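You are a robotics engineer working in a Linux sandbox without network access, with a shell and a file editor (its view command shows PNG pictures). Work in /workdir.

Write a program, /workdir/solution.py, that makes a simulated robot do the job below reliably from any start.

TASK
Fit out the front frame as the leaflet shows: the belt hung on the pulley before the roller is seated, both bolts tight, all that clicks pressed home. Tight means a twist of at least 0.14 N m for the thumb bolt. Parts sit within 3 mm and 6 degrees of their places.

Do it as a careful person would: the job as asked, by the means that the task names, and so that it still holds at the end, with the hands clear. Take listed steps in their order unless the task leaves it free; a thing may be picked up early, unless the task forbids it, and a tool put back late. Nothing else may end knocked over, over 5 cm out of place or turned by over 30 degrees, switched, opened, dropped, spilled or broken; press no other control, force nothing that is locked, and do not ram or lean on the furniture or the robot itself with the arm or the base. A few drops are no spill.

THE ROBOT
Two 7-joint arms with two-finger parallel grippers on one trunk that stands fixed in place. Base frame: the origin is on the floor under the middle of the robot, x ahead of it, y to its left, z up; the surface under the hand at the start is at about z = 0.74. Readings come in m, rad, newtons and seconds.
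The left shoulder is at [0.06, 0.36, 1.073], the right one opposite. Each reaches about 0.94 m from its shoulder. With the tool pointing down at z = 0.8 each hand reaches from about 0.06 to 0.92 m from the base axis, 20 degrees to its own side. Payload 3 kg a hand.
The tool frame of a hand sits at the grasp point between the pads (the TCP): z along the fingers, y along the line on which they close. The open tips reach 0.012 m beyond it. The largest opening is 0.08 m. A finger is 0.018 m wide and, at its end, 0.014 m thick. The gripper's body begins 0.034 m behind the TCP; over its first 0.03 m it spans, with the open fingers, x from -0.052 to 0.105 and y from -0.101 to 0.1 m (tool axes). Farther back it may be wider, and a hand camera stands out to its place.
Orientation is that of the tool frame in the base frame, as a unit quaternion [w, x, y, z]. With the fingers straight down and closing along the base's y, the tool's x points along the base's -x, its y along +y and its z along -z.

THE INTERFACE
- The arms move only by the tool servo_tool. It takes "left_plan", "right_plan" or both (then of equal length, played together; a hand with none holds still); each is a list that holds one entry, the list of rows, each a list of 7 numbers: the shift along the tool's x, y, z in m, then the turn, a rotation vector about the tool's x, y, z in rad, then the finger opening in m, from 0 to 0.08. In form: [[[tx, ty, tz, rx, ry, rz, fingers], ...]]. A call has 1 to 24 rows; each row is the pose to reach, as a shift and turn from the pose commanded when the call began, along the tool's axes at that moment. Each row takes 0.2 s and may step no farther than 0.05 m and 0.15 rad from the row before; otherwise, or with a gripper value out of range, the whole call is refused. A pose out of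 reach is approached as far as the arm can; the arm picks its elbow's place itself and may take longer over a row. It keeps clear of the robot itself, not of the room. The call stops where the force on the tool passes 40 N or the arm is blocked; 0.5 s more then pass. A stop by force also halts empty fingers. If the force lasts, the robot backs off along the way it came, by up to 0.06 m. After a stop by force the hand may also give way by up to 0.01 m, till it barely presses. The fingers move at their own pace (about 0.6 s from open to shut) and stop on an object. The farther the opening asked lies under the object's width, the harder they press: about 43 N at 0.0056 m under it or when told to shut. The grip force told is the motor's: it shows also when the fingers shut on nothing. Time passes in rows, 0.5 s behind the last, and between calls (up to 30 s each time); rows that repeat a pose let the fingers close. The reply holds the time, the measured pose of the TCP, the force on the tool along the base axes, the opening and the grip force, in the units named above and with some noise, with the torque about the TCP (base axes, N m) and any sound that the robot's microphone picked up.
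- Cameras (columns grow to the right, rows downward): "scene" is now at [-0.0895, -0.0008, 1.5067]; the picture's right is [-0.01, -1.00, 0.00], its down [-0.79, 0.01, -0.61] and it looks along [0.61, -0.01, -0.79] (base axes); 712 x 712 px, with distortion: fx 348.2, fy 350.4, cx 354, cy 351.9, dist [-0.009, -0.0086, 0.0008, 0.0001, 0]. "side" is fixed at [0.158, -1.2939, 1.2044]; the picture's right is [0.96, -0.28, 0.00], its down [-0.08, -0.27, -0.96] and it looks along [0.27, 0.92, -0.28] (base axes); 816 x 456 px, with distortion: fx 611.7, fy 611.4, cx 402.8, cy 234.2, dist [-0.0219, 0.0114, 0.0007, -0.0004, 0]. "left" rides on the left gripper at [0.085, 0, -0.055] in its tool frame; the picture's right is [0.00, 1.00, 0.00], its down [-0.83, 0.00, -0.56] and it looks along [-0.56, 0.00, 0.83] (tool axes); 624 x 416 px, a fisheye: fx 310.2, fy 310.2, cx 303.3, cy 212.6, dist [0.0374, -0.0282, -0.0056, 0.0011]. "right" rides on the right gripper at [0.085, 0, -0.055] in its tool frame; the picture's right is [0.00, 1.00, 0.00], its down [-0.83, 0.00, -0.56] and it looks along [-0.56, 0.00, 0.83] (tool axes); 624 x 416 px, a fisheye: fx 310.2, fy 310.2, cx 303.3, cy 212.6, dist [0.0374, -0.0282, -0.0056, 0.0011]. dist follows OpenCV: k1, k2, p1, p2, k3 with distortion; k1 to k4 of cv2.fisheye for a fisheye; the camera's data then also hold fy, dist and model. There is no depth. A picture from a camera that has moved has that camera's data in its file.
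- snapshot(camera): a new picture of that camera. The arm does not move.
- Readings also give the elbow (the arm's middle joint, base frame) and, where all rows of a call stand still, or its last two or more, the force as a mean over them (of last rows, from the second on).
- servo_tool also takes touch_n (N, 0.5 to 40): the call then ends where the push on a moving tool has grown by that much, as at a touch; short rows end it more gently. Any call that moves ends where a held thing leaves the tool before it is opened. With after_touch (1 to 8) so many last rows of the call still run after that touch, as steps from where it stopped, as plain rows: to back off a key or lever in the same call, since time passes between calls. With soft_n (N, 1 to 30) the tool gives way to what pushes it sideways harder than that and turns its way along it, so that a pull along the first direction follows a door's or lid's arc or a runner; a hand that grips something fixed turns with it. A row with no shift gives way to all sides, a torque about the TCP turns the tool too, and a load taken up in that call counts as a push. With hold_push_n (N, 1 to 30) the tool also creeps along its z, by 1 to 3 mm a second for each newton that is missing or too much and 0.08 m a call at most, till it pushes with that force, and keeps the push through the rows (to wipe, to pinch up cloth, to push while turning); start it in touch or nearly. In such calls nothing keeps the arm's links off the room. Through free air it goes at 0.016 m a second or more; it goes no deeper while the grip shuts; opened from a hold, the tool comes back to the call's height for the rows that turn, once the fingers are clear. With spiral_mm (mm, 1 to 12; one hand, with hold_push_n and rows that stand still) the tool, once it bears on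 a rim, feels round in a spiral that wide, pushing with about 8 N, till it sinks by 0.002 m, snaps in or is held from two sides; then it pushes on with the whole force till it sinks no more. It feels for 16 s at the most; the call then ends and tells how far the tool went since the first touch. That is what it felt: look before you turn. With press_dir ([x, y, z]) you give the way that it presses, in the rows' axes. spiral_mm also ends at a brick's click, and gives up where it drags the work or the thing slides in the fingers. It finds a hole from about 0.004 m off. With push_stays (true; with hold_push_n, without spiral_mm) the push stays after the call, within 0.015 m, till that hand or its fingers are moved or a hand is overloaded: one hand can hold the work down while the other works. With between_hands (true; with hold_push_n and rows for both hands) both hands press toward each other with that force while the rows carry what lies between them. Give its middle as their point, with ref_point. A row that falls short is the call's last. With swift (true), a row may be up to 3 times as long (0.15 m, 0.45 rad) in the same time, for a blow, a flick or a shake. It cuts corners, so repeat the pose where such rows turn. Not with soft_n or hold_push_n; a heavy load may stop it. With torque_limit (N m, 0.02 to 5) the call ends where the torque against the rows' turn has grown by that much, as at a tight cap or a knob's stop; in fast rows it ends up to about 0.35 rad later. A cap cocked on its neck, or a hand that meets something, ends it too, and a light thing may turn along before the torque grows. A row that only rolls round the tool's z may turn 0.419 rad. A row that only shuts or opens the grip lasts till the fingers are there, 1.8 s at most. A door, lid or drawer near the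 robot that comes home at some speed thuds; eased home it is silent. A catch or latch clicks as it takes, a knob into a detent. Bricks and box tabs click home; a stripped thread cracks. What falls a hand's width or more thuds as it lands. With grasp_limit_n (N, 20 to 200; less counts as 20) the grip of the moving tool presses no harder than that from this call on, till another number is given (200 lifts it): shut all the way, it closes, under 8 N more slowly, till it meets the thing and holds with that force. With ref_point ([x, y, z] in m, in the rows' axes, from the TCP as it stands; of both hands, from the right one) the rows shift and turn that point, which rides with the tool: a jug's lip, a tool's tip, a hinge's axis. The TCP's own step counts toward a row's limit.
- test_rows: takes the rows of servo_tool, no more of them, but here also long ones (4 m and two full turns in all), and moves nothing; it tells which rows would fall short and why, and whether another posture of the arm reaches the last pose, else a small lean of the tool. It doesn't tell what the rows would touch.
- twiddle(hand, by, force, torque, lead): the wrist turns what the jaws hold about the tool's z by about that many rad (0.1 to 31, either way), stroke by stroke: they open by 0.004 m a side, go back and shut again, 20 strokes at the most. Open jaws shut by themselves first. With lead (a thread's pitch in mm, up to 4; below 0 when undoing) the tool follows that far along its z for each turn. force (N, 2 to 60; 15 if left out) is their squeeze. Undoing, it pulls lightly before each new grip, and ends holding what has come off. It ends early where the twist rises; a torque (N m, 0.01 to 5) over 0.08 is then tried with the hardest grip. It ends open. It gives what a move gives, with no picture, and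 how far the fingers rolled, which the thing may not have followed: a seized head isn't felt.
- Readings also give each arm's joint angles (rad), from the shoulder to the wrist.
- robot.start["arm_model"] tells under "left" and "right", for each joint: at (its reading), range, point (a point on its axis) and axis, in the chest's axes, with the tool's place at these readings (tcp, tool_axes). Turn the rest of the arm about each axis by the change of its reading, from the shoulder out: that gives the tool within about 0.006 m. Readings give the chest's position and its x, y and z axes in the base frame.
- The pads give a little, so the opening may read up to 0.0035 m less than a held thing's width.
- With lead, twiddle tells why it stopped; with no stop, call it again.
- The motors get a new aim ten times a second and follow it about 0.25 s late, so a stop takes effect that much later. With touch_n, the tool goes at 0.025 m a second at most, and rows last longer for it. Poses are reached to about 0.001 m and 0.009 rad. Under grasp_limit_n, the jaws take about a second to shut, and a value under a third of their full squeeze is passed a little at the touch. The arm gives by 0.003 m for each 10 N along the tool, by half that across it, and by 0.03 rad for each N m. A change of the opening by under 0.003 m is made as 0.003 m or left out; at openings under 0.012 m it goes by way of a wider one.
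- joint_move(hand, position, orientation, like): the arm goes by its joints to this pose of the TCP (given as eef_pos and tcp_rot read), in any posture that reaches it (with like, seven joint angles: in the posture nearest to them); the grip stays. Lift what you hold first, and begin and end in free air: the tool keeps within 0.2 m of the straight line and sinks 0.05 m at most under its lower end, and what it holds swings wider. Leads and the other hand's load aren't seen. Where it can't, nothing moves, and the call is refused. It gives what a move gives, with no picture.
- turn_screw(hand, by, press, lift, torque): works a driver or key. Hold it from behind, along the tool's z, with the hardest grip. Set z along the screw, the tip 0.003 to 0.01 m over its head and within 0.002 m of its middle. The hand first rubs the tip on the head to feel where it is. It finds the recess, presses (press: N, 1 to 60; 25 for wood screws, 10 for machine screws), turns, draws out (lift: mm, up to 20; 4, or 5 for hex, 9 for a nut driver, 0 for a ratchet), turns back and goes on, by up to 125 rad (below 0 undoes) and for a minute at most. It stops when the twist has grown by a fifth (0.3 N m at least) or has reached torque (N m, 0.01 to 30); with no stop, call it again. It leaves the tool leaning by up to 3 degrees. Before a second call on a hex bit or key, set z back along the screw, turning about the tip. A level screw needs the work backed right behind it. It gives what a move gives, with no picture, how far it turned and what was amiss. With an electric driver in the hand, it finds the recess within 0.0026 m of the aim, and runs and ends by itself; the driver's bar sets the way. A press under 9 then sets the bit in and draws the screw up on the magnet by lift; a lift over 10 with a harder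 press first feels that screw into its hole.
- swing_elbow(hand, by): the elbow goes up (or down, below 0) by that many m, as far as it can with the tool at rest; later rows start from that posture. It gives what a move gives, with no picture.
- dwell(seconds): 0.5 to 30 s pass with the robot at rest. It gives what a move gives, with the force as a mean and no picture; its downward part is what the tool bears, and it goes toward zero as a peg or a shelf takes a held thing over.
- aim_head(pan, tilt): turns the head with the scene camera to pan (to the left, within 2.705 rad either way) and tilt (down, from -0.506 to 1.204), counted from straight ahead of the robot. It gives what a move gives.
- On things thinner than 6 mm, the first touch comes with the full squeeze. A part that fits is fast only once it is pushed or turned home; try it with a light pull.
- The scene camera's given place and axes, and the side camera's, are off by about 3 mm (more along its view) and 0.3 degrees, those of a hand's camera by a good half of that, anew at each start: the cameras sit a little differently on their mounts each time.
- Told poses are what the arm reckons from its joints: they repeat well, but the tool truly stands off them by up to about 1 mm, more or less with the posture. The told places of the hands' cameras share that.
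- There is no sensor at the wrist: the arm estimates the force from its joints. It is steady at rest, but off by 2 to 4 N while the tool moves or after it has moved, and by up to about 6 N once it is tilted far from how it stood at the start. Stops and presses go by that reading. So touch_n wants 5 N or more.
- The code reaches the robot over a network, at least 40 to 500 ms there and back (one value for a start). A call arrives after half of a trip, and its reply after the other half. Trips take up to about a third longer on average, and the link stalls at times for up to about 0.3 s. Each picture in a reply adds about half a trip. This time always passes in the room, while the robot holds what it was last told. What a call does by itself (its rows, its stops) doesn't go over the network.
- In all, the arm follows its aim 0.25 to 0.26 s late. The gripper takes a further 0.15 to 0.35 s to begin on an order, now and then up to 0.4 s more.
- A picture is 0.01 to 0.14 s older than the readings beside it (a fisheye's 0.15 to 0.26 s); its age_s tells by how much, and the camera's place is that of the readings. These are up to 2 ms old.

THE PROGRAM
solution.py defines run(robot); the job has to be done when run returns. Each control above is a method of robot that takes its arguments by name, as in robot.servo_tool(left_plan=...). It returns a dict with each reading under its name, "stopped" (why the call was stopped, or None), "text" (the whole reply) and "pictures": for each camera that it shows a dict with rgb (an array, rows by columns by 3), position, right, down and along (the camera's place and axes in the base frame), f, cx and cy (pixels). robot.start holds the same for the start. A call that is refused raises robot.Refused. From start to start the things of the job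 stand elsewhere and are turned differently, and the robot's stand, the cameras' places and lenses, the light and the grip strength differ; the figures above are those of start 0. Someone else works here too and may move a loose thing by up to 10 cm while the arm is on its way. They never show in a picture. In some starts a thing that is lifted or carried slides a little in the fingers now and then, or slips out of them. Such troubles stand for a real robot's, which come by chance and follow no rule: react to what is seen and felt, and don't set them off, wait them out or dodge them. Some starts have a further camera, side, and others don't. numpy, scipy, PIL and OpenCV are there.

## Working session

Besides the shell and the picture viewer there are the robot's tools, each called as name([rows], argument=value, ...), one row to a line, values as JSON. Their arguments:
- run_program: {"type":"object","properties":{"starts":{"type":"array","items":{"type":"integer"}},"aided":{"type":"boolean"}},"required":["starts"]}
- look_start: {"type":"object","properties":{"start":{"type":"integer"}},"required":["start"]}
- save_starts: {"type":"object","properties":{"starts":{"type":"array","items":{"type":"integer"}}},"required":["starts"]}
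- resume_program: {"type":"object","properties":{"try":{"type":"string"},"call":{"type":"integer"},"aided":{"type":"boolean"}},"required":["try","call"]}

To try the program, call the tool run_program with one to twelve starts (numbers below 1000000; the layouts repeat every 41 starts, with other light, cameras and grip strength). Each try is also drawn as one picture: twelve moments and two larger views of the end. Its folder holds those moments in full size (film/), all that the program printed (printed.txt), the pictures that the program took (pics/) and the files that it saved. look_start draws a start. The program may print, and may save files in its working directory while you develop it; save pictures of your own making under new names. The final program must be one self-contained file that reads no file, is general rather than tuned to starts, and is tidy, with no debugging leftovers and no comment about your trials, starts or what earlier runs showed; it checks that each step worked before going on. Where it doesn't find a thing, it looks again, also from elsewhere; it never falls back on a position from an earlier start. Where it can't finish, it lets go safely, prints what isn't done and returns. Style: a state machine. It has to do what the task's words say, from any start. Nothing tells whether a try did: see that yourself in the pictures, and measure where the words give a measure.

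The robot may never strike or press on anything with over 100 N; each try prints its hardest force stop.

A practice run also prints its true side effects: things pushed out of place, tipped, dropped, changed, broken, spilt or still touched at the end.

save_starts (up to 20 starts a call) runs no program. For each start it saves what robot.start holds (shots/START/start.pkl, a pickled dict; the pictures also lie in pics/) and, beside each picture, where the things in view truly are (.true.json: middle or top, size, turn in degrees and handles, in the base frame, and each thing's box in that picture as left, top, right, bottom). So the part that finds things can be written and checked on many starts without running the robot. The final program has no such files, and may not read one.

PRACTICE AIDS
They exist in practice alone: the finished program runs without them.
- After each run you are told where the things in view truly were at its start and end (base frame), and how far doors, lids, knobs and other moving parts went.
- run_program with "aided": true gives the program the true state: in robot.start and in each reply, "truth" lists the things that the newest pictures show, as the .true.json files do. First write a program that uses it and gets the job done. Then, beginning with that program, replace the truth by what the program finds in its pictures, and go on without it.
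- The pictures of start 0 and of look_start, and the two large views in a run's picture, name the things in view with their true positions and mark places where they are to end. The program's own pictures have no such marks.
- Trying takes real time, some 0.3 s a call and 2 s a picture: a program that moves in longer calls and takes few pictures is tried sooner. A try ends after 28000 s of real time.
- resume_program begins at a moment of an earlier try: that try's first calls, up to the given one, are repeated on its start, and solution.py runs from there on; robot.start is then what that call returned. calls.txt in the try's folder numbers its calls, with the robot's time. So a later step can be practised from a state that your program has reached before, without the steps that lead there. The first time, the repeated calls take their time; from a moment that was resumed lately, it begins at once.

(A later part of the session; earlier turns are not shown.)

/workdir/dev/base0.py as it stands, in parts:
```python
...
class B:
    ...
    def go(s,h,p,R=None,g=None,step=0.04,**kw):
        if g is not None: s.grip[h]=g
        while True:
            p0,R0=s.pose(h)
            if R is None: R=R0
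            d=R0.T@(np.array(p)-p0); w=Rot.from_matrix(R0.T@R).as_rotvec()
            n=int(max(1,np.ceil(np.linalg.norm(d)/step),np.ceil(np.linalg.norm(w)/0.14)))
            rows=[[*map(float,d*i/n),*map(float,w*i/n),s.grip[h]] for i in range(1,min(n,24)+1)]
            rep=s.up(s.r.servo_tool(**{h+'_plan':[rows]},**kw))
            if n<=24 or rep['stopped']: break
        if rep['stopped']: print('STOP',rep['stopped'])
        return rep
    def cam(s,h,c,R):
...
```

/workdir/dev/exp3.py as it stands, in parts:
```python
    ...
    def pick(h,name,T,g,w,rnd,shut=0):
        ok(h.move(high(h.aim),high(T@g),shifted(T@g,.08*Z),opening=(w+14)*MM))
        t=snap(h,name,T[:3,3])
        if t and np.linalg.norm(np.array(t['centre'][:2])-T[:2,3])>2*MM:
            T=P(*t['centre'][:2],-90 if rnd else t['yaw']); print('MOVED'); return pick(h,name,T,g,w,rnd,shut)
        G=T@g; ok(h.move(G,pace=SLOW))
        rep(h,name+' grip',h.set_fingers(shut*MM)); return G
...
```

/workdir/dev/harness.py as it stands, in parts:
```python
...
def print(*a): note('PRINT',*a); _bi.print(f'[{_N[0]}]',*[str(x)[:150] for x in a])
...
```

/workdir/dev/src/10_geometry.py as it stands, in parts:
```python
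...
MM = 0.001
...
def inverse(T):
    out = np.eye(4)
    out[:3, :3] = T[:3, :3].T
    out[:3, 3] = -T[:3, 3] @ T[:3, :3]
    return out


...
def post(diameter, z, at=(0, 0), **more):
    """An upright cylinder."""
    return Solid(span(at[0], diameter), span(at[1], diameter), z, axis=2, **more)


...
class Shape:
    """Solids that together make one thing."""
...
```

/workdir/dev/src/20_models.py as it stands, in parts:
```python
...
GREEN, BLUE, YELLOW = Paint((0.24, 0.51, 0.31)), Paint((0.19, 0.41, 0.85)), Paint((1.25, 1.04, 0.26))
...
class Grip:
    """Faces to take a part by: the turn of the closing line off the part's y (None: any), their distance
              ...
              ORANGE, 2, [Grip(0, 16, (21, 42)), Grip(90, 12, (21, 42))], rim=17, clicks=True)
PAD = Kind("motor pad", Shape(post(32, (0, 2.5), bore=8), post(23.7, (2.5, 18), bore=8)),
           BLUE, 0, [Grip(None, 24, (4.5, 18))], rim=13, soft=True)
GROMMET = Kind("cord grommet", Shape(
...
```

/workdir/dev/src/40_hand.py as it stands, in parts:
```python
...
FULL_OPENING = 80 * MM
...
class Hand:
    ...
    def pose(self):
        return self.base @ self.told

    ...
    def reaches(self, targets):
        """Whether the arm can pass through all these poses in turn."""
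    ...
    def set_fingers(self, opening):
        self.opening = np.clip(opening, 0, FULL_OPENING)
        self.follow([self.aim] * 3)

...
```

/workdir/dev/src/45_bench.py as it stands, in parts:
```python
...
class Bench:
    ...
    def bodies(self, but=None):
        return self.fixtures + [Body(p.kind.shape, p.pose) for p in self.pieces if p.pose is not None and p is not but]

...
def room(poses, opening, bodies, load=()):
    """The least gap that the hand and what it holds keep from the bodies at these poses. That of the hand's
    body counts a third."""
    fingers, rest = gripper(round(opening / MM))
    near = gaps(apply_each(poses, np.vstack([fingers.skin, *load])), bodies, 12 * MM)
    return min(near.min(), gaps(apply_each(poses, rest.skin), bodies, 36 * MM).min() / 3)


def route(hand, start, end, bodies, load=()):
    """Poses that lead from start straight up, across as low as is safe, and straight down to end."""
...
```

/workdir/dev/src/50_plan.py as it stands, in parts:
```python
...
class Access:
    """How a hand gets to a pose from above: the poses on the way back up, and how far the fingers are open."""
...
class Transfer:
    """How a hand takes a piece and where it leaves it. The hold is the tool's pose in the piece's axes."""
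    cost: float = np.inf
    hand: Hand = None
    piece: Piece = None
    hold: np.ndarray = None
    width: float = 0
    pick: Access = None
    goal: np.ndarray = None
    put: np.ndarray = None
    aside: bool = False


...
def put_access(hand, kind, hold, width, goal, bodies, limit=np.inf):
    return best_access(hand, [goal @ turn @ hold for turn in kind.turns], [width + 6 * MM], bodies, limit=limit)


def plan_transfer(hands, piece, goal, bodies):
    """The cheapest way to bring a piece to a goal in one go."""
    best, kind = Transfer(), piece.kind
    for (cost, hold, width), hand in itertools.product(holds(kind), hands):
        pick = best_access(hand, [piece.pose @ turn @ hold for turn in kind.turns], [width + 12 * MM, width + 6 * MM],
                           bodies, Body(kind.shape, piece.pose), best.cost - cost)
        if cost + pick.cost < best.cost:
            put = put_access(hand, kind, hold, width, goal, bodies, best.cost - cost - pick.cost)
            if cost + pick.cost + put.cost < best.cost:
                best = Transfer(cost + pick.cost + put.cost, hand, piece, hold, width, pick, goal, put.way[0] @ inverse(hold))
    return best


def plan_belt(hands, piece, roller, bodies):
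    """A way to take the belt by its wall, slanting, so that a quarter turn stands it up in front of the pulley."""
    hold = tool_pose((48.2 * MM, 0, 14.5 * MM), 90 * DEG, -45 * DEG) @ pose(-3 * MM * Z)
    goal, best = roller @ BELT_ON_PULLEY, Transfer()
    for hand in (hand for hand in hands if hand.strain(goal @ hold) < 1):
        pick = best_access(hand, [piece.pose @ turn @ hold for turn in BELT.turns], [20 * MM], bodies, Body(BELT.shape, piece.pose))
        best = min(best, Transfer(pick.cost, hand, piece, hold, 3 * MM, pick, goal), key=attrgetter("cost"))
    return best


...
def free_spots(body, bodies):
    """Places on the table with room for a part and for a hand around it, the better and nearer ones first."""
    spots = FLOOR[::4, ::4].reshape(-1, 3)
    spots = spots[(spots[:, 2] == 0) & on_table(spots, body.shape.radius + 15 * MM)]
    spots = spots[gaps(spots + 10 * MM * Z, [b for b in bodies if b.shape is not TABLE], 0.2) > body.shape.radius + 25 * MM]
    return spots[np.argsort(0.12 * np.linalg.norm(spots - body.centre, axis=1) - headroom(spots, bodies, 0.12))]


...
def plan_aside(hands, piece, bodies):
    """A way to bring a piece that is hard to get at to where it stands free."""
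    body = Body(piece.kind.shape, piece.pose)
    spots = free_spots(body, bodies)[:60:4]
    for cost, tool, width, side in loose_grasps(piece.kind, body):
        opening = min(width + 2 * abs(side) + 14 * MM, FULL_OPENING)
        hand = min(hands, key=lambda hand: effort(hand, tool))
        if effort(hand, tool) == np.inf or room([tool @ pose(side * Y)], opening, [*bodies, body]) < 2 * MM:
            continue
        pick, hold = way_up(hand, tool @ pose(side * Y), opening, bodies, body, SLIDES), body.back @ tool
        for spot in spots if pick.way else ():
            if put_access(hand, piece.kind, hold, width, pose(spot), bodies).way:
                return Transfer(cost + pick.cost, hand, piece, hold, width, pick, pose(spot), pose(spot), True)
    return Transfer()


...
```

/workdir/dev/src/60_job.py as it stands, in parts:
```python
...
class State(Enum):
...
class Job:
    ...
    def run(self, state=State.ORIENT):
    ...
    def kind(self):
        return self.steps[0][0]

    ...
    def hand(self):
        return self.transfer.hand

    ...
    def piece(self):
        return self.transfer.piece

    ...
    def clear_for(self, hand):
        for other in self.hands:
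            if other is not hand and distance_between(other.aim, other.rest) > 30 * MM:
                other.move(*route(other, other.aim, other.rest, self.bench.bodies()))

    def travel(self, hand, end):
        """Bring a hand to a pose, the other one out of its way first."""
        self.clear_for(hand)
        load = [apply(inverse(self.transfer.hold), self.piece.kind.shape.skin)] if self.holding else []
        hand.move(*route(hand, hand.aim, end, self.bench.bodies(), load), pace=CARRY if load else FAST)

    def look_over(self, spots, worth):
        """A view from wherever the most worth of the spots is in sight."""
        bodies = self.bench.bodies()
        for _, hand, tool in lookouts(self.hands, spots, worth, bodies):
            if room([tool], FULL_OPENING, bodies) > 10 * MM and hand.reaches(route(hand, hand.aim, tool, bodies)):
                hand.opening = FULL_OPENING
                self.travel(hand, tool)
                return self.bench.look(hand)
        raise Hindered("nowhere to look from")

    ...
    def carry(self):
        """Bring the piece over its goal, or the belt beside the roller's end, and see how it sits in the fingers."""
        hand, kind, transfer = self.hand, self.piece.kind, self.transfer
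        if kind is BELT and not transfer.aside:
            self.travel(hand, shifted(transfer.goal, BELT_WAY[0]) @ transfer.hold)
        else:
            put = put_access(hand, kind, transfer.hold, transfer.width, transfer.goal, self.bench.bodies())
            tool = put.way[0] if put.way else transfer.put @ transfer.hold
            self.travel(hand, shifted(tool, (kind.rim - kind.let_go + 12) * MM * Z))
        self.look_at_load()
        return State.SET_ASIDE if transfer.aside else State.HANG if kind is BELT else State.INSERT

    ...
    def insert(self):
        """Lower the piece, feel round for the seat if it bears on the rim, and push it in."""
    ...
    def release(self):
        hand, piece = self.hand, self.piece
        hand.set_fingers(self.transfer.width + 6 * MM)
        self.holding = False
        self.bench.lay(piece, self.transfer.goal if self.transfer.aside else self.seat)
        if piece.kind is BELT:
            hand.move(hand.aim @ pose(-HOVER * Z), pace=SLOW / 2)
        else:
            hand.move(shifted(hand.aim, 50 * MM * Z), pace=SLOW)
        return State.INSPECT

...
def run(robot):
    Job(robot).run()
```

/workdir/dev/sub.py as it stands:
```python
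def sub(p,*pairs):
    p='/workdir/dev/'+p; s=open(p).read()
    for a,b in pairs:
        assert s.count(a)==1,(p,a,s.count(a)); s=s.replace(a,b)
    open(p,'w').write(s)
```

```bash
cd /workdir/dev; cat harness.py lib.py build.py lg.sh sub.py t10.py t11.py
```

```text
# ---- development harness (never part of the final file)
import time as _time, pickle as _pickle, base64 as _b64, zlib as _zlib, traceback as _tb, builtins as _bi
_LOG=None; _N=[0]; _JOB=[None]; RESUME=globals().get('RESUME'); SKIP=globals().get('SKIP',()); STOP=globals().get('STOP')
def p6(T): return np.round(np.r_[T[:3,3]/MM,rotvec(T)/DEG],1).tolist()
def note(*a):
    if _LOG: _LOG.write(' '.join(f'{x:.2f}' if isinstance(x,(float,np.floating)) else str(x) for x in a)+'\n'); _LOG.flush()
def print(*a): note('PRINT',*a); _bi.print(f'[{_N[0]}]',*[str(x)[:150] for x in a])
_KNOWN=('clock','left_','right_','chest','head pan','left joints','right joints','stops so far','truth')
class _Robot:
    def __init__(s,r): s.r=r; s.start=r.start; s.Refused=r.Refused
    def __getattr__(s,n):
        def f(**k):
            try: r=getattr(s.r,n)(**k)
            except s.r.Refused as e: note('   REFUSED',n,e); raise
            _N[0]+=1; job=_JOB[0]
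            side='left' if 'left_plan' in k else 'right' if 'right_plan' in k else k.get('hand',k.get('camera'))
            h=[h for h in job.hands if h.name==side]; line=f'   #{_N[0]} {n} {side} '+' '.join(f'{a}={len(v[0]) if "plan" in a else v}' for a,v in k.items() if a not in('camera','hand','press_dir')).replace(f'{side}_plan=','rows=')
            if h and side+'_eef_pos' in r and n!='test_rows':
                line+=f' t={r["clock"]:.0f} p={np.round(apply(h[0].base,r[side+"_eef_pos"])/MM,1).tolist()} F={np.round(r[side+"_wrist_force"]).astype(int).tolist()} w={r[side+"_width"]/MM:.1f} g={r[side+"_finger_force"]:.0f}'
            extra=[l for l in r['text'].split('\n') if l and not l.startswith(_KNOWN)] if n!='snapshot' else []
            extra=' | '.join(extra).replace('the force on the tool changed by as much as was asked','TOUCH').replace("; the commanded pose now lies on the row's line, as far along as the tool got",'')
            note(line,extra[:400])
            if n=='snapshot' and r.get('truth') and job.steps and _CUR[0] not in('SEARCH','ORIENT'):
                for t in r['truth']:
                    if t['name'].split()[-1] in (job.kind.name.split()[-1],)+(('belt','roller') if job.kind in (BELT,ROLLER) else ()):
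                        note('      TRUE',t['name'],np.round((np.array(t['centre'])-_ORG[0])/MM,1).tolist(),'yaw',t['yaw'],'tilt',t['tilt'],t['foot_top_z'])
            return r
        return f
_ORG=[np.array([.5,-.015,.74])]
_CONST={id(v):k for k,v in list(globals().items()) if isinstance(v,(Kind,Shape,Paint))}
_CLS={c.__name__:c for c in list(globals().values()) if isinstance(c,type) and c.__module__==Job.__module__ and not issubclass(c,Enum)}
def _dump(o,memo):
    if id(o) in _CONST: return ('const',_CONST[id(o)])
    if isinstance(o,_Robot): return ('robot',)
    if isinstance(o,State): return ('state',o.name)
    if o is _JOB[0].readings: return ('readings',)
    if type(o).__name__ in _CLS:
        if id(o) in memo: return ('ref',id(o))
        memo.add(id(o)); d=dict(vars(o))
        if isinstance(o,View): d={k:v for k,v in d.items() if k not in('rgb','shades','painted','grain')}
        return ('obj',id(o),type(o).__name__,{k:_dump(v,memo) for k,v in d.items()})
    if isinstance(o,(list,tuple)): return ('seq',isinstance(o,tuple),[_dump(v,memo) for v in o])
    return ('raw',o)
def _load(d,memo,robot,rd):
    t=d[0]
    if t=='const': return globals()[d[1]]
    if t=='robot': return robot
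    if t=='state': return State[d[1]]
    if t=='readings': return rd
    if t=='ref': return memo[d[1]]
    if t=='seq': return (tuple if d[1] else list)(_load(v,memo,robot,rd) for v in d[2])
    if t=='obj':
        o=memo[d[1]]=Job(robot) if d[2]=='Job' else Bench() if d[2]=='Bench' else object.__new__(_CLS[d[2]])
        for k,v in d[3].items():
            if k not in('boxes','top'): o.__dict__[k]=_load(v,memo,robot,rd)
        return o
    return d[1]
_STATES={}; _LOOKS={}; _look0=Bench.look
def _look(self,hand,held=()):
    v=_look0(self,hand,held); job=_JOB[0]
    _LOOKS[_N[0]]=_zlib.compress(_pickle.dumps((v.pose,hand.name,{k:x for k,x in job.readings.items() if k not in('pictures','text')},_dump(job,set()),_CUR[0],_ORG[0])))
    d=p6(v.dbg[1])
    if max(map(abs,d[:3]))>2 or v.frame_score<.5: note('  registered',d,'score',v.frame_score,'points',v.dbg[3])
    return v
Bench.look=_look; _CUR=[None]
class _Stop(BaseException): pass
def mark(job,state):
    if state is State.CHOOSE:
        while job.steps and job.steps[0][0].name.split()[-1] in SKIP: job.steps=job.steps[1:]
        if not job.steps or job.steps[0][0].name.split()[-1]==STOP: raise _Stop
    tf=job.transfer; _CUR[0]=state.name
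    note(f'== {state.name} {job.kind.name if job.steps else ""} after #{_N[0]} try {job.attempts} cpu {_time.process_time():.0f} wall {_time.time()-_T0[0]:.0f}',
         *(('|',tf.hand.name,'cost',float(tf.cost),'piece',p6(tf.piece.pose),'hold',p6(tf.hold@DOWN),'open',tf.pick.opening/MM,'way',len(tf.pick.way),'aside' if tf.aside else '') if state is State.APPROACH else ()))
    _STATES.setdefault(_N[0],_zlib.compress(_pickle.dumps((state.name,_dump(job,set()),_ORG[0]))))
_T0=[0]
def run(robot):
    global _LOG
    _LOG=open('log.txt','w'); _T0[0]=_time.time(); robot=_Robot(robot); state=State.ORIENT
    if RESUME:
        n,blob=min(RESUME,key=lambda e:abs(e[0]-robot.start['clock']))[1:]
        name,d,_ORG[0]=_pickle.loads(_zlib.decompress(_b64.b64decode(blob))); _N[0]=n; state=State[name]
        job=_load(d,{},robot,dict(robot.start))
    else:
        job=Job(robot)
        for t in robot.start.get('truth') or ():
            if 'roller' in t['name']: _ORG[0]=np.array([t['centre'][0]+.187,t['centre'][1],.74])
    _JOB[0]=job
    try:
        if 'experiment' in globals(): experiment(job,state)
        else: job.run(state)
    except _Stop: print('stopped as set')
    except Exception: note(_tb.format_exc()); _bi.print(_tb.format_exc()[-700:])
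    _pickle.dump(_LOOKS,open('looks.pkl','wb')); _pickle.dump(_STATES,open('states.pkl','wb')); _bi.print('calls',_N[0],'clock',job.readings['clock'],'wall',round(_time.time()-_T0[0]),'cpu',round(_time.process_time()))
import glob,json,time,pickle,geo,sys
from geo import save,tile
for _f in sorted(glob.glob('/workdir/dev/src/*.py')): exec(compile(open(_f).read(),_f,'exec'))
np.set_printoptions(precision=2,suppress=True,linewidth=170)
def loadview(f):
    v=View(geo.load(f)); v.name=f; return v
def note(*a): print(*[f"{x:.2f}" if isinstance(x,(float,np.floating)) else x for x in a])
def mark(*a): pass
def p6(T): return np.round(np.r_[T[:3,3]/MM,rotvec(T)/DEG],2)
def overlay(v,bodies,k=1,crop=None,gain=1.0,size=None,mask=True,others=()):
    im=v.rgb*gain
    if mask: im=im*(0.6+0.4*v.usable[...,None])+(1-v.usable[...,None])*np.array([40,0,40])
    im=cv2.resize((255*np.clip(im/255,0,1)**0.8).astype(np.uint8),None,fx=k,fy=k,interpolation=cv2.INTER_CUBIC)
    for b in bodies:
        sp=2**round(np.log2(v.pixel_size(b.centre if crop is None else np.array(crop))*6/k/MM))*MM
        P=apply(b.pose,b.shape.outline(apply(b.back,v.eye),sp)[0]); P=P[~hidden(v.eye,P,[o for o in bodies if o is not b],0.0001)]
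        for u in v.project(P):
            cv2.circle(im,tuple(np.round(((u+.5)*k-.5)*16).astype(int).tolist()),9,(255,255,0),-1,cv2.LINE_AA,4)
    if crop is not None:
        u=np.clip((v.project(np.array(crop))*k).astype(int),0,np.array(im.shape[1::-1])); w,h=size or (400,400)
        im=np.pad(im,((h,h),(w,w),(0,0)))[u[1]+h//2:u[1]+h//2+h,u[0]+w//2:u[0]+w//2+w]
    return im[::-1,::-1].copy() if v.fisheye else im.copy()
def shot_truth(s):
    T={}
    for f in glob.glob(f'/workdir/shots/{s%41}/pics/*.true.json'):
        j=json.load(open(f)); j=j if isinstance(j,list) else j['things']
        for t in j: T[(t['name'],round(t['centre'][1],3))]=t
    T=list(T.values()); r=[t for t in T if 'roller' in t['name']][0]['centre']
    return np.array([r[0]+.187,r[1],.74]),T
def survey_views(run):
    lf,out=pickle.load(open(f'/workdir/runs/{run}/survey.pkl','rb'))
    bench=Bench(); bench.fixtures+=[Body(ROLLER.shape,ROLLER.stands[0]),Body(LEAFLET_STAND,lf)]
    views=[]
    for f,(n,vp,hp) in zip(geo.pics(run,'[lr]*')[2:],out):
        v=loadview(f); v.pose=vp; v.blind(gripper(80)[0].solids,hp)
        table = FLOOR[::2, ::2].reshape(-1, 3) * (1, 1, 0) + 2 * MM * Z
        v.balance(table[v.shows(table, bench.bodies())]); views.append(v)
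    sv=loadview(geo.pics(run,'scene')[-1]); Camera(find_frame(sv),spread_of((3,3,5),.3)).register(sv,bench.bodies()[1:])
    oth=bench.bodies()[:-1]; t=time.time()
    a=nudge(LEAFLET,find_leaflet(sv),[sv],oth,42*MM,12*DEG); t1=time.time(); b=nudge(LEAFLET,a,views[:4]+[sv],oth,15*MM,3*DEG)
    print('leaflet',p6(a),p6(b),t1-t,time.time()-t1); bench.fixtures[-1]=Body(LEAFLET_STAND,b)
    return bench,views
def truth_err(s,kind,T):
    o,tr=shot_truth(s); c=[t for t in tr if kind.name.split()[-1] == t['name'].split()[-1]]
    if not c: return None
    t=min(c,key=lambda t:np.linalg.norm((np.array(t['centre'])-o-T[:3,3])[:2]))
    return np.round(np.r_[(T[:3,3]-np.array(t['centre'])+o)[:2]/MM, 0 if kind.ways_round==0 else (rotvec(T)[2]/DEG-t['yaw']-90+90)%180-90],1)
LENS=pose([.085,0,-.055])@pose(turn=-np.arcsin(.559)*Y)@pose(turn=np.pi/2*Z)
def old_survey(run):
    import os
    fn=f'/tmp/old_{run}.pkl'; bench=Bench(); bench.fixtures+=[Body(ROLLER.shape,ROLLER.stands[0])]
    known=pickle.load(open(fn,'rb')) if os.path.exists(fn) else {}
    views=[]
    for h in ('left','right'):
        cam=Camera(pose([.5,-.015,.74]),spread_of((3,3,1),(.08,.08,.3)),spread_of((1.5,1.5,3),.2))
        for f in geo.pics(run,h)[1:]:
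            v=loadview(f); v.blind(gripper(80)[0].solids,v.told@inverse(LENS@cam.mount))
            if f in known: v.pose=known[f]
            else: cam.register(v,bench.bodies()[1:]); known[f]=v.pose
            table = FLOOR[::2, ::2].reshape(-1, 3) * (1, 1, 0) + 2 * MM * Z
            v.balance(table[v.shows(table, bench.bodies())]); views.append(v)
    pickle.dump(known,open(fn,'wb'))
    return bench,views
def crops(body,views,others,n=6,size=300,lines=True,gain=1.2):
    vs=sorted([v for v in views if v.shows(apply(body.pose,body.shape.skin[::9]),others).mean()>.7],key=lambda v:v.pixel_size(body.centre))[:n]
    return [overlay(v,[body] if lines else [],min(8,size*v.pixel_size(body.centre)/body.shape.radius/2.5),body.centre,gain,(size,size)) for v in vs]
def topmap(bodies,c,half=.13,res=.001,extra=()):
    st=ticks(half,res)[::-1]; P=grid(st,st,0)+np.r_[c[:2],0]; eye=np.r_[c[:2],20.]
    d=np.min([b.hit(eye,unit(P-eye)) for b in bodies],0); h=(20-d*np.abs(unit(P-eye)[:,2])).reshape(len(st),-1)
    im=cv2.applyColorMap(np.clip(h/.1*255+30,0,255).astype(np.uint8),cv2.COLORMAP_VIRIDIS)[...,::-1].copy()
    for pts,col in extra:
        for p in pts: cv2.circle(im,(round((c[1]+half-p[1])/res),round((c[0]+half-p[0])/res)),0,col,-1)
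    return im

import zlib,os,functools
_h=open('/workdir/dev/harness.py').read()
exec(_h[_h.index('_CONST='):_h.index('_STATES=')])
class _Robot: start={}; Refused=KeyError
def rundir(run): return sorted(glob.glob(f'/workdir/runs/{run}*'),key=len)[0]
def picture_of(run,n):
    d=rundir(run); snaps=[int(l.split()[0]) for l in open(d+'/calls.txt') if 'snapshot' in l]
    fs=sorted([f for f in glob.glob(d+'/pics/*.png') if not os.path.basename(f).startswith('000_')],key=lambda f:int(os.path.basename(f).split('_')[0]))
    return fs[snaps.index(n)-len(snaps)]
@functools.cache
def looks(run): return pickle.load(open(rundir(run)+'/looks.pkl','rb'))
def look_list(run): return [(n,pickle.loads(zlib.decompress(b))[4]) for n,b in looks(run).items()]
def job_at(run,n):
    st=pickle.load(open(rundir(run)+'/states.pkl','rb')); name,d,org=pickle.loads(zlib.decompress(st[max(k for k in st if k<=n)]))
    rd={}; job=_load(d,{},_Robot(),rd)
    for h in job.hands:
        x,y,z,w=Rotation.from_matrix(h.told_aim[:3,:3]).as_quat(); rd.update({h.name+'_eef_pos':h.told_aim[:3,3],h.name+'_tcp_rot':[w,x,y,z],h.name+'_width':h.opening})
    return job
def moment(run,n):
    vp,name,rd,d,state,org=pickle.loads(zlib.decompress(looks(run)[n])); job=_load(d,{},_Robot(),rd); job.state=state; job.org=org
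    h=[h for h in job.hands if h.name==name][0]; v=loadview(picture_of(run,n)); v.pose=vp; v.blind(gripper(round(h.width/MM))[0].solids,h.pose)
    table = FLOOR[::2, ::2].reshape(-1, 3) * (1, 1, 0) + 2 * MM * Z
    v.balance(table[v.shows(table, job.bench.bodies())]); v.hand=h
    return job,v
def true_pose(job,kind,near):
    c=[t for t in job.readings.get('truth') or () if t['name'].split()[-1]==kind.name.split()[-1]]
    if c:
        t=min(c,key=lambda t:np.linalg.norm(np.array(t['centre'])-job.org-near[:3,3])); return (np.array(t['centre'])-job.org),t['yaw'],t['tilt']
"""build.py final | [skip=a,b] [stop=kind] [resume=RUN:CALL,...] [extra.py]: concatenate src/*.py into solution.py"""
import glob,sys,pickle,base64
src=''.join(open(f).read() for f in sorted(glob.glob('/workdir/dev/src/*.py')))
args=sys.argv[1:]
if args==['final']: src=''.join(l for l in src.splitlines(True) if '#DBG' not in l)
else:
    src+='\n\n'; extra=''
    for a in args:
        if a.startswith('skip='): src+=f'SKIP={a[5:].split(",")}\n'
        elif a.startswith('stop='): src+=f'STOP={a[5:]!r}\n'
        elif a.startswith('resume='):
            out=[]
            for e in a[7:].split(','):
                run,n=e.split(':'); d=glob.glob(f'/workdir/runs/{run}*')[0]; n=int(n)
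                clock=[float(l.split()[1]) for l in open(d+'/calls.txt') if l.split()[0]==str(n)][0]
                out.append((clock,n,base64.b64encode(pickle.load(open(d+'/states.pkl','rb'))[n]).decode()))
            src+=f'RESUME={out!r}\n'
        else: extra+='\n\n'+open('/workdir/dev/'+a).read()
    src+=open('/workdir/dev/harness.py').read()+extra
compile(src,'solution.py','exec')
open('/workdir/solution.py','w').write(src); print(len(src.splitlines()),'lines')
#!/bin/bash
# lg.sh RUN [from] [to]: brief log;  with range: full log of those calls
f=$(ls -d /workdir/runs/$1* | head -1)/log.txt
if [ -z "$2" ]; then grep -E "APPROACH|held|seen|strokes|^  bolt|top |high |heard|PRINT|review|REFUSED|out of reach|left the|Error" $f | sed 's/servo_tool //; s/stopped in row//; s/ after / /; s/cpu [0-9]* wall [0-9]* //; s/, /,/g; s/-0\.0\b/0/g; s/\.0\b//g' | cut -c1-170 | awk '/^  (high|top|seen|strokes|bolt)/{printf "%s;",$0;next}{printf "\n%s",$0}'; echo
else awk -v a=$2 -v b=$3 '{if(match($0,/^   #[0-9]+/)) n=substr($0,5,RLENGTH-4)+0; if(n>=a&&n<=b) print}' $f | sed 's/servo_tool //; s/stopped in row//; s/, /,/g; s/cpu [0-9]* wall [0-9]*//' | cut -c1-${4:-230}; fi
def sub(p,*pairs):
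    p='/workdir/dev/'+p; s=open(p).read()
    for a,b in pairs:
        assert s.count(a)==1,(p,a,s.count(a)); s=s.replace(a,b)
    open(p,'w').write(s)
from lib import *
def note(*a): pass
KINDS={k.name.split()[-1]:k for k,_ in STEPS}
def truth_bench(s):
    st=pickle.load(open(f'/workdir/shots/{s}/start.pkl','rb')); o,tr=shot_truth(s)
    hands=[Hand(None,sd,dict(st),pose(o)) for sd in SIDES]; bench=Bench()
    for h in hands: h.told_aim=inverse(h.base)@h.rest
    sv=View(st['pictures']['scene']); sv.pose=inverse(pose(o))@sv.told
    bench.fixtures.append(Body(LEAFLET_STAND,nudge(LEAFLET,find_leaflet(sv),[sv],bench.bodies(),42*MM,12*DEG)))
    for t in tr:
        k=KINDS.get(t['name'].split()[-1])
        if k is None: print('?',t['name']); continue
        p=[p for p in bench.pieces if p.kind is k and p.pose is None][0]
        p.pose=pose((np.array(t['centre'])-o)*(1,1,0),(t['yaw']+90)*DEG*Z)
        if k.stands: p.pose=min(k.stands,key=lambda T:distance_between(T,p.pose))
    return hands,bench
if __name__=='__main__':
  for s in range(int(sys.argv[1]),40,2):
    hands,bench=truth_bench(s); line=f'{s:2d}'; t=time.time()
    for kind,seat in STEPS:
        ps=[p for p in bench.pieces if p.kind is kind and p.pose is not None and not p.fitted]
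        if kind is BELT: ps[0].pose=None; continue
        if not ps: continue
        p=min(ps,key=lambda p:distance_between(p.pose,seat))
        tf=plan_transfer(hands,p,shifted(seat,kind.let_go*MM*Z),bench.bodies(p))
        line+=f' {kind.name.split()[-1][:3]}:'+(f'{tf.hand.name[0]}{tf.cost:.0f}'+(f'/{tilt_of(tf.hold@DOWN)/DEG:.0f}' if tilt_of(tf.hold@DOWN)>.01 else '')+'s'*(len(tf.pick.way)>2) if tf.hand else 'XXXX')
        p.pose,p.fitted=seat,True
    print(line,f'{time.time()-t:.0f}s',flush=True)
from t10 import *
ims=[]
C=[(0,GROMMET,1),(8,GROMMET,1),(12,GROMMET,1),(18,GROMMET,1),(26,GROMMET,1),(5,GROMMET,1),(7,GROMMET,1),(11,GROMMET,1),(15,GROMMET,1),(27,GROMMET,1),(29,GROMMET,1),(33,GROMMET,1),(37,GROMMET,1),(0,HOOD,1),(2,HOOD,-1),(21,HOOD,1),(29,HOOD,1),(31,HOOD,-1),(14,BUMPER,1),(30,BUMPER,1),(11,BUMPER,1),(24,CUSHION,-1),(9,CUSHION,-1)]
def case(c):
    s,kind,side=c
    hands,bench=truth_bench(s)
    for k,seat in STEPS:
        if k is kind or (k is BUMPER and kind is CUSHION): break
        ps=[p for p in bench.pieces if p.kind is k and p.pose is not None and not p.fitted]
        if ps: p=ps[0]; p.pose,p.fitted=seat,True
    seat=[T for k,T in STEPS if k is kind and T[1,3]*side>=0][0]
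    p=[p for p in bench.pieces if p.kind is kind and p.pose[1,3]*side>0][0]; b=bench.bodies(p); c0=p.pose[:3,3]
    ex=[(apply(p.pose,kind.shape.skin),(255,0,0))]; line=f'{s} {kind.name}'; t=time.time()
    for k in range(3):
        tf=plan_transfer(hands,p,seat,b)
        if tf.hand: line+=f' direct {tf.cost:.0f}'; break
        tf=plan_push(hands,p,b)
        if not tf.hand: line+=' NONE'; break
        f,r=gripper(round(tf.pick.opening/MM))
        if k==0: ex=[(apply(tf.pick.way[1],r.skin),(200,200,200)),(apply(tf.pick.way[1],f.skin),(0,255,255))]+ex
        ex.append((apply(tf.goal,kind.shape.skin),(255,160,0)))
        line+=f' push {tf.cost:.0f} {tf.hand.name} open {tf.pick.opening} z {tf.pick.way[0][:3,2]} by {(tf.goal-p.pose)[:2,3]/MM} way {len(tf.pick.way)};'; p.pose=tf.goal
    print(line,round(time.time()-t),flush=True)
    im=topmap(b,c0,.13,.001,ex); cv2.putText(im,f'{s}',(2,14),0,.45,(255,255,255),1); return im
from multiprocessing import Pool
def f(i): return case(C[i])
tile(Pool(2).map(f,range(len(C)),1),'/tmp/a.png',6)
```

View /workdir/start0/pics/000_scene.png

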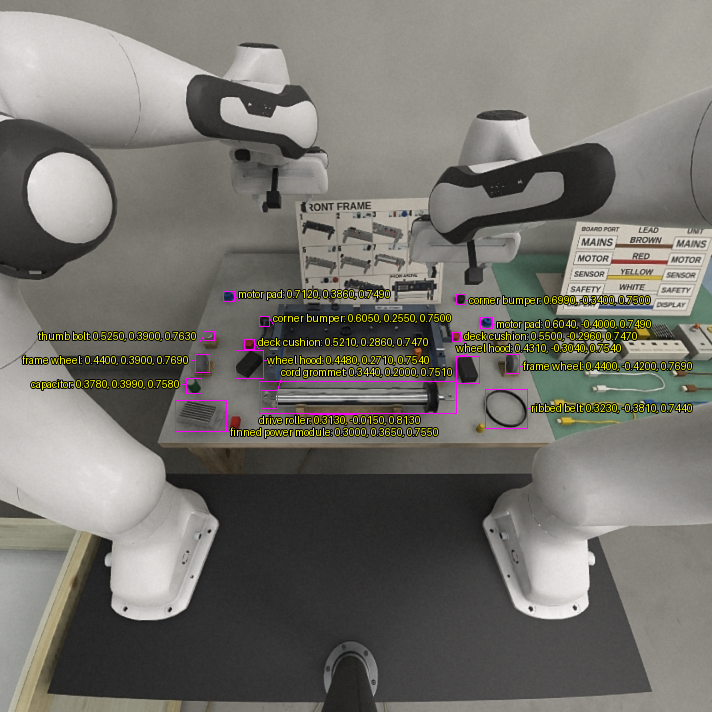

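```bash
cd /workdir; ls runs; ls runs/017*; cd dev; ./lg.sh 017_start1 55 80
```

```text
003_start0
004_start1
005_start42
006_start1
007_start1
008_start1
009_start1
010_start18
010_start2
010_start3
010_start4
011_start1
011_start4
012_start1
012_start18
012_start4
013_start18
014_start18
015_start18
016_start18
017_start1
017_start2
runs/017_start1:
calls.txt
film
film.png
log.txt
looks.pkl
pics
printed.txt
solution.py
states.pkl

runs/017_start2:
calls.txt
film
film.png
log.txt
looks.pkl
pics
printed.txt
solution.py
states.pkl
   #55 right rows=15 touch_n=8 t=138 p=[41.7,130.8,68.2] F=[-1,-1,2] w=43.7 g=33  15 (right hand): TOUCH
  high 0.28
   #56 right rows=23 touch_n=14 t=140 p=[41.8,131.3,68.2] F=[-1,-1,2] w=43.7 g=33  8 (right hand): TOUCH
  high 0.28
== RELEASE power module after #56 try 2 
   #57 right rows=5 t=142 p=[41.8,130.3,68.2] F=[-1,0,1] w=49.8 g=0 
   #58 right rows=9 t=144 p=[41.7,130.9,117.4] F=[-1,-1,0] w=49.8 g=0 
== INSPECT power module after #58 try 2 
   #59 right rows=8 t=147 p=[41.7,130.9,117.3] F=[-1,-1,0] w=79.8 g=0 
   #60 snapshot right  
      TRUE finned power module [42.0,130.0,49.0] yaw -90.00 tilt 0 [0.774,0.804]
  seen [0.2,0.4,0.0,-0.0,-0.0,0.2] 1.33 0.99
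== PRESS power module after #60 try 2 
   #61 right rows=10 t=151 p=[42.6,130.8,93.6] F=[-1,0,3] w=0.0 g=26 
   #62 right rows=15 touch_n=8 t=154 p=[42.7,131.2,76.4] F=[-1,-2,10] w=0.0 g=25 
  top 0.01
   #63 right rows=23 touch_n=27 t=158 p=[42.9,131.1,76.4] F=[-1,-2,3] w=0.0 g=25  15 (right hand): TOUCH
  top 0.01
   #64 right rows=4 t=159 p=[42.0,130.6,115.6] F=[0,0,0] w=0.0 g=26 
== ADVANCE power module after #64 try 2 
== CHOOSE capacitor after #64 try 0 
== APPROACH capacitor after #64 try 1  | left cost 1.20 piece [-126.0,372.7,-0.0,0.0,0.0,-0.0] hold [0.5,0.0,27.4,0.0,10.0,0.0] open 37.00 way 2 
   #65 right rows=24 t=166 p=[45.7,-572.9,333.6] F=[-2,0,0] w=0.0 g=25 
   #66 right rows=7 t=168 p=[0.1,-625.0,353.9] F=[0,0,-1] w=0.0 g=25 
   #67 test_rows left rows=4 every row is in reach
   #68 left rows=18 t=172 p=[-124.7,372.1,96.6] F=[1,-1,0] w=80.0 g=0 
   #69 snapshot left  
      TRUE capacitor [-127.0,373.0,18.0] yaw -92.00 tilt 0 [0.74,0.776]
  seen [-0.3,0.9,-0.0,-0.0,-0.0,0.0] 1.63 1.00
== GRASP capacitor after #69 try 1 
   #70 left rows=20 touch_n=8 t=177 p=[-124.7,373.1,27.3] F=[2,0,0] w=37.2 g=0 
   #71 left rows=6 t=179 p=[-124.7,373.2,27.3] F=[2,0,0] w=23.9 g=33 
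   #72 left rows=6 t=181 p=[-125.0,372.9,52.1] F=[0,1,-1] w=23.9 g=33 
== CARRY capacitor after #72 try 1 
   #73 left rows=24 t=186 p=[42.4,39.0,113.0] F=[-1,1,-1] w=0.0 g=25  23 (left hand): the held thing left the tool; the commanded pose is now the measured one
PRINT capacitor,carry:  23 (left hand): the held thing left the tool; the commanded pose is now the measured one
== RECOVER capacitor after #73 try 1 
   #74 left rows=5 t=188 p=[42.5,38.8,112.8] F=[-1,1,-2] w=31.1 g=0 
   #75 left rows=6 t=190 p=[42.5,38.7,140.2] F=[0,0,-2] w=31.1 g=0 
== CHOOSE capacitor after #75 try 2 
== SEARCH capacitor after #75 try 3 
   #76 test_rows left rows=3 every row is in reach
   #77 left rows=10 t=193 p=[9.9,-37.2,165.0] F=[1,-1,-2] w=79.8 g=0 
   #78 snapshot left  
  search 1 0.51 ['capacitor']
   #79 test_rows right rows=4 right hand would fall short: row 3,4 (row 3: the arm would meet the other arm; short by 0.308 m and 1.117 rad; no clear posture reaches the last pose from here; it does with the tool turned by [0.0,-0
   #80 test_rows left rows=4 every row is in reach
```

```bash
cd /workdir/dev; cat > /tmp/e.py <<'EOF'
import sys; sys.path.insert(0,'/workdir/dev')
from sub import sub
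sub('src/20_models.py',
('''Shape(post(32, (0, 2.5), bore=8), post(23.7, (2.5, 18), bore=8)),
           BLUE, 0, [Grip(None, 24, (4.5, 18))]''','''Shape(post(32, (0, 4), bore=8), post(24, (4, 18), bore=8)),
           BLUE, 0, [Grip(None, 24, (7.5, 18))]'''))
sub('src/50_plan.py',
('''[width + 6 * MM], bodies, limit=limit)''','''[width + 7 * MM, width + 4 * MM], bodies, limit=limit)'''),
('''    put: np.ndarray = None
''','''    put: Access = None
'''),
('''pick, goal, put.way[0] @ inverse(hold))''','''pick, put.way[0] @ inverse(hold), put)'''),
('''3 * MM, pick, goal), key''','''3 * MM, pick, goal, Access(opening=9 * MM)), key'''),
('''            if put_access(hand, piece.kind, hold, width, pose(spot), bodies).way:
                return Transfer(cost + pick.cost, hand, piece, hold, width, pick, pose(spot), pose(spot), True)''',
'''            put = put_access(hand, piece.kind, hold, width, pose(spot), bodies)
            if put.way:
                return Transfer(cost + pick.cost, hand, piece, hold, width, pick, put.way[0] @ inverse(hold), put, True)'''),
('''0.12 * np.linalg.norm(spots - body.centre, axis=1)''','''0.3 * np.linalg.norm(spots - body.centre, axis=1)'''))
sub('src/60_job.py',
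('''            if room([tool], FULL_OPENING, bodies) > 10 * MM and hand.reaches(route(hand, hand.aim, tool, bodies)):
''','''            if room([tool], FULL_OPENING, bodies) > 10 * MM and self.can_travel(hand, tool):
'''),
('''    def travel(self, hand, end):''','''    def can_travel(self, hand, end, *further):
        self.clear_for(hand)
        return hand.reaches([*route(hand, hand.aim, end, self.bench.bodies()), *further])

    def travel(self, hand, end):'''),
('''        self.clear_for(hand)
        if not hand.reaches([*route(hand, hand.aim, pick.way[-1], self.bench.bodies()), pick.way[0]]):
''','''        if not self.can_travel(hand, pick.way[-1], pick.way[0]):
'''),
('''transfer.put @ transfer.hold''','''transfer.goal @ transfer.hold'''),
('''        hand.set_fingers(self.transfer.width + 6 * MM)
        self.holding = False
        self.bench.lay''','''        hand.set_fingers(self.transfer.put.opening + max(hand.width - self.transfer.width, 0) * self.holding)
        self.holding = False
        self.bench.lay'''))
sub('harness.py',
('''def mark(job,state):
''','''class _Skip(BaseException): pass
def mark(job,state):
    if state is State.FINISH and len(job.steps)>1 and job.hands and globals().get('GO_ON'): raise _Skip
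'''),
('''        else: job.run(state)
''','''        else:
            while True:
                try: job.run(state); break
                except _Skip:
                    print('SKIPPED',job.kind.name); h=job.hand
                    if job.holding: h.set_fingers(h.width+8*MM); job.holding=False
                    for p in job.bench.missing:
                        if p.kind is job.kind: p.fitted=True
                    job.steps,job.attempts,state=job.steps[1:],0,State.CHOOSE
'''))
sub('build.py',("        elif a.startswith('stop='):","        elif a[0].isupper(): src+=a+'\\n'\n        elif a.startswith('stop='):"))
EOF
python /tmp/e.py && python build.py GO_ON=1 ATTEMPTS=4 MOST_LOOKS=9; ./lg.sh 017_start2 0 30 150 | grep -E "search|match|stand" | head -40
```

```text
1890 lines
  search 1 0.72 ['power module','capacitor','motor pad','motor pad','sensor']
  search 2 0.49 ['power module','capacitor','motor pad','motor pad','sensor']
  search 3 0.33 ['power module','capacitor','motor pad','motor pad','sensor']
  search 4 0.26 ['power module','capacitor','motor pad','motor pad','sensor']
  search 5 0.21 ['power module','capacitor','motor pad','motor pad','sensor']
  search 6 0.18 ['power module','capacitor','motor pad','motor pad','sensor']
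  stand wheel [-59.6,405.4,4.4,-0.0,-0.0,1.2] 1.25 1.00
  stand wheel [-60.0,-404.9,4.3,-0.0,-0.0,3.1] 1.11 1.00
  stand wheel [-60.0,-404.9,4.3,-0.0,-0.0,3.1] 1.11 1.00
  stand roller [-187.0,0.2,73.0,0.0,0.0,0.0] 1.52 1.00
  stand thumb bolt [25.4,405.1,2.7,0.0,-0.0,-0.0] 1.72 1.00
  stand thumb bolt [25.0,-405.2,2.6,0.0,-0.0,-0.0] 1.57 1.00
  stand thumb bolt [25.0,-405.2,2.6,0.0,-0.0,-0.0] 1.57 1.00
  match cushion [69.3,-269.7,-0.0,0.0,-0.0,-0.0] 1.81 1.00 True
  match belt [-169.6,-383.9,0.1,-0.0,0.1,0.0] 1.80 1.00 True
  match cushion [120.6,291.2,-0.1,0.0,-0.0,0.0] 1.79 1.00 True
  match bumper [176.1,186.1,-0.0,0.0,-0.0,0.0] 1.75 1.00 True
  match bumper [87.0,-344.0,-0.1,0.0,-0.0,-0.0] 1.67 1.00 True
  match capacitor [-123.7,429.0,0.1,-0.0,0.0,0.0] 1.65 1.00 True
  match motor pad [141.7,356.7,-0.1,0.0,-0.0,0.0] 1.62 1.00 True
  match motor pad [76.4,-450.1,-0.1,0.0,-0.0,0.0] 1.62 1.00 True
  match hood [-46.5,-290.7,-0.2,-0.0,-0.0,32.2] 1.55 1.00 True
  match sensor [-77.5,-146.9,-0.0,-0.0,-0.0,39.9] 1.53 1.00 True
  match hood [-30.4,329.5,0.0,0.0,-0.0,163.0] 1.41 1.00 True
  match switch [-160.3,196.0,0.0,-0.0,0.0,114.7] 1.41 1.00 True
  match breaker [-171.0,-246.2,-0.1,-0.0,-0.0,-0.0] 1.38 1.00 True
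  match cord grommet [-130.1,301.8,0.1,-0.0,-0.0,94.6] 1.32 1.00 True
  match power module [-201.7,365.4,0.2,-0.0,0.0,12.9] 1.19 1.00 True
  match switch [69.1,-272.9,0.0,-0.0,-0.0,48.5] 0.96 1.00 False
  match switch [120.7,291.3,-0.0,0.0,-0.0,102.2] 0.95 1.00 False
```

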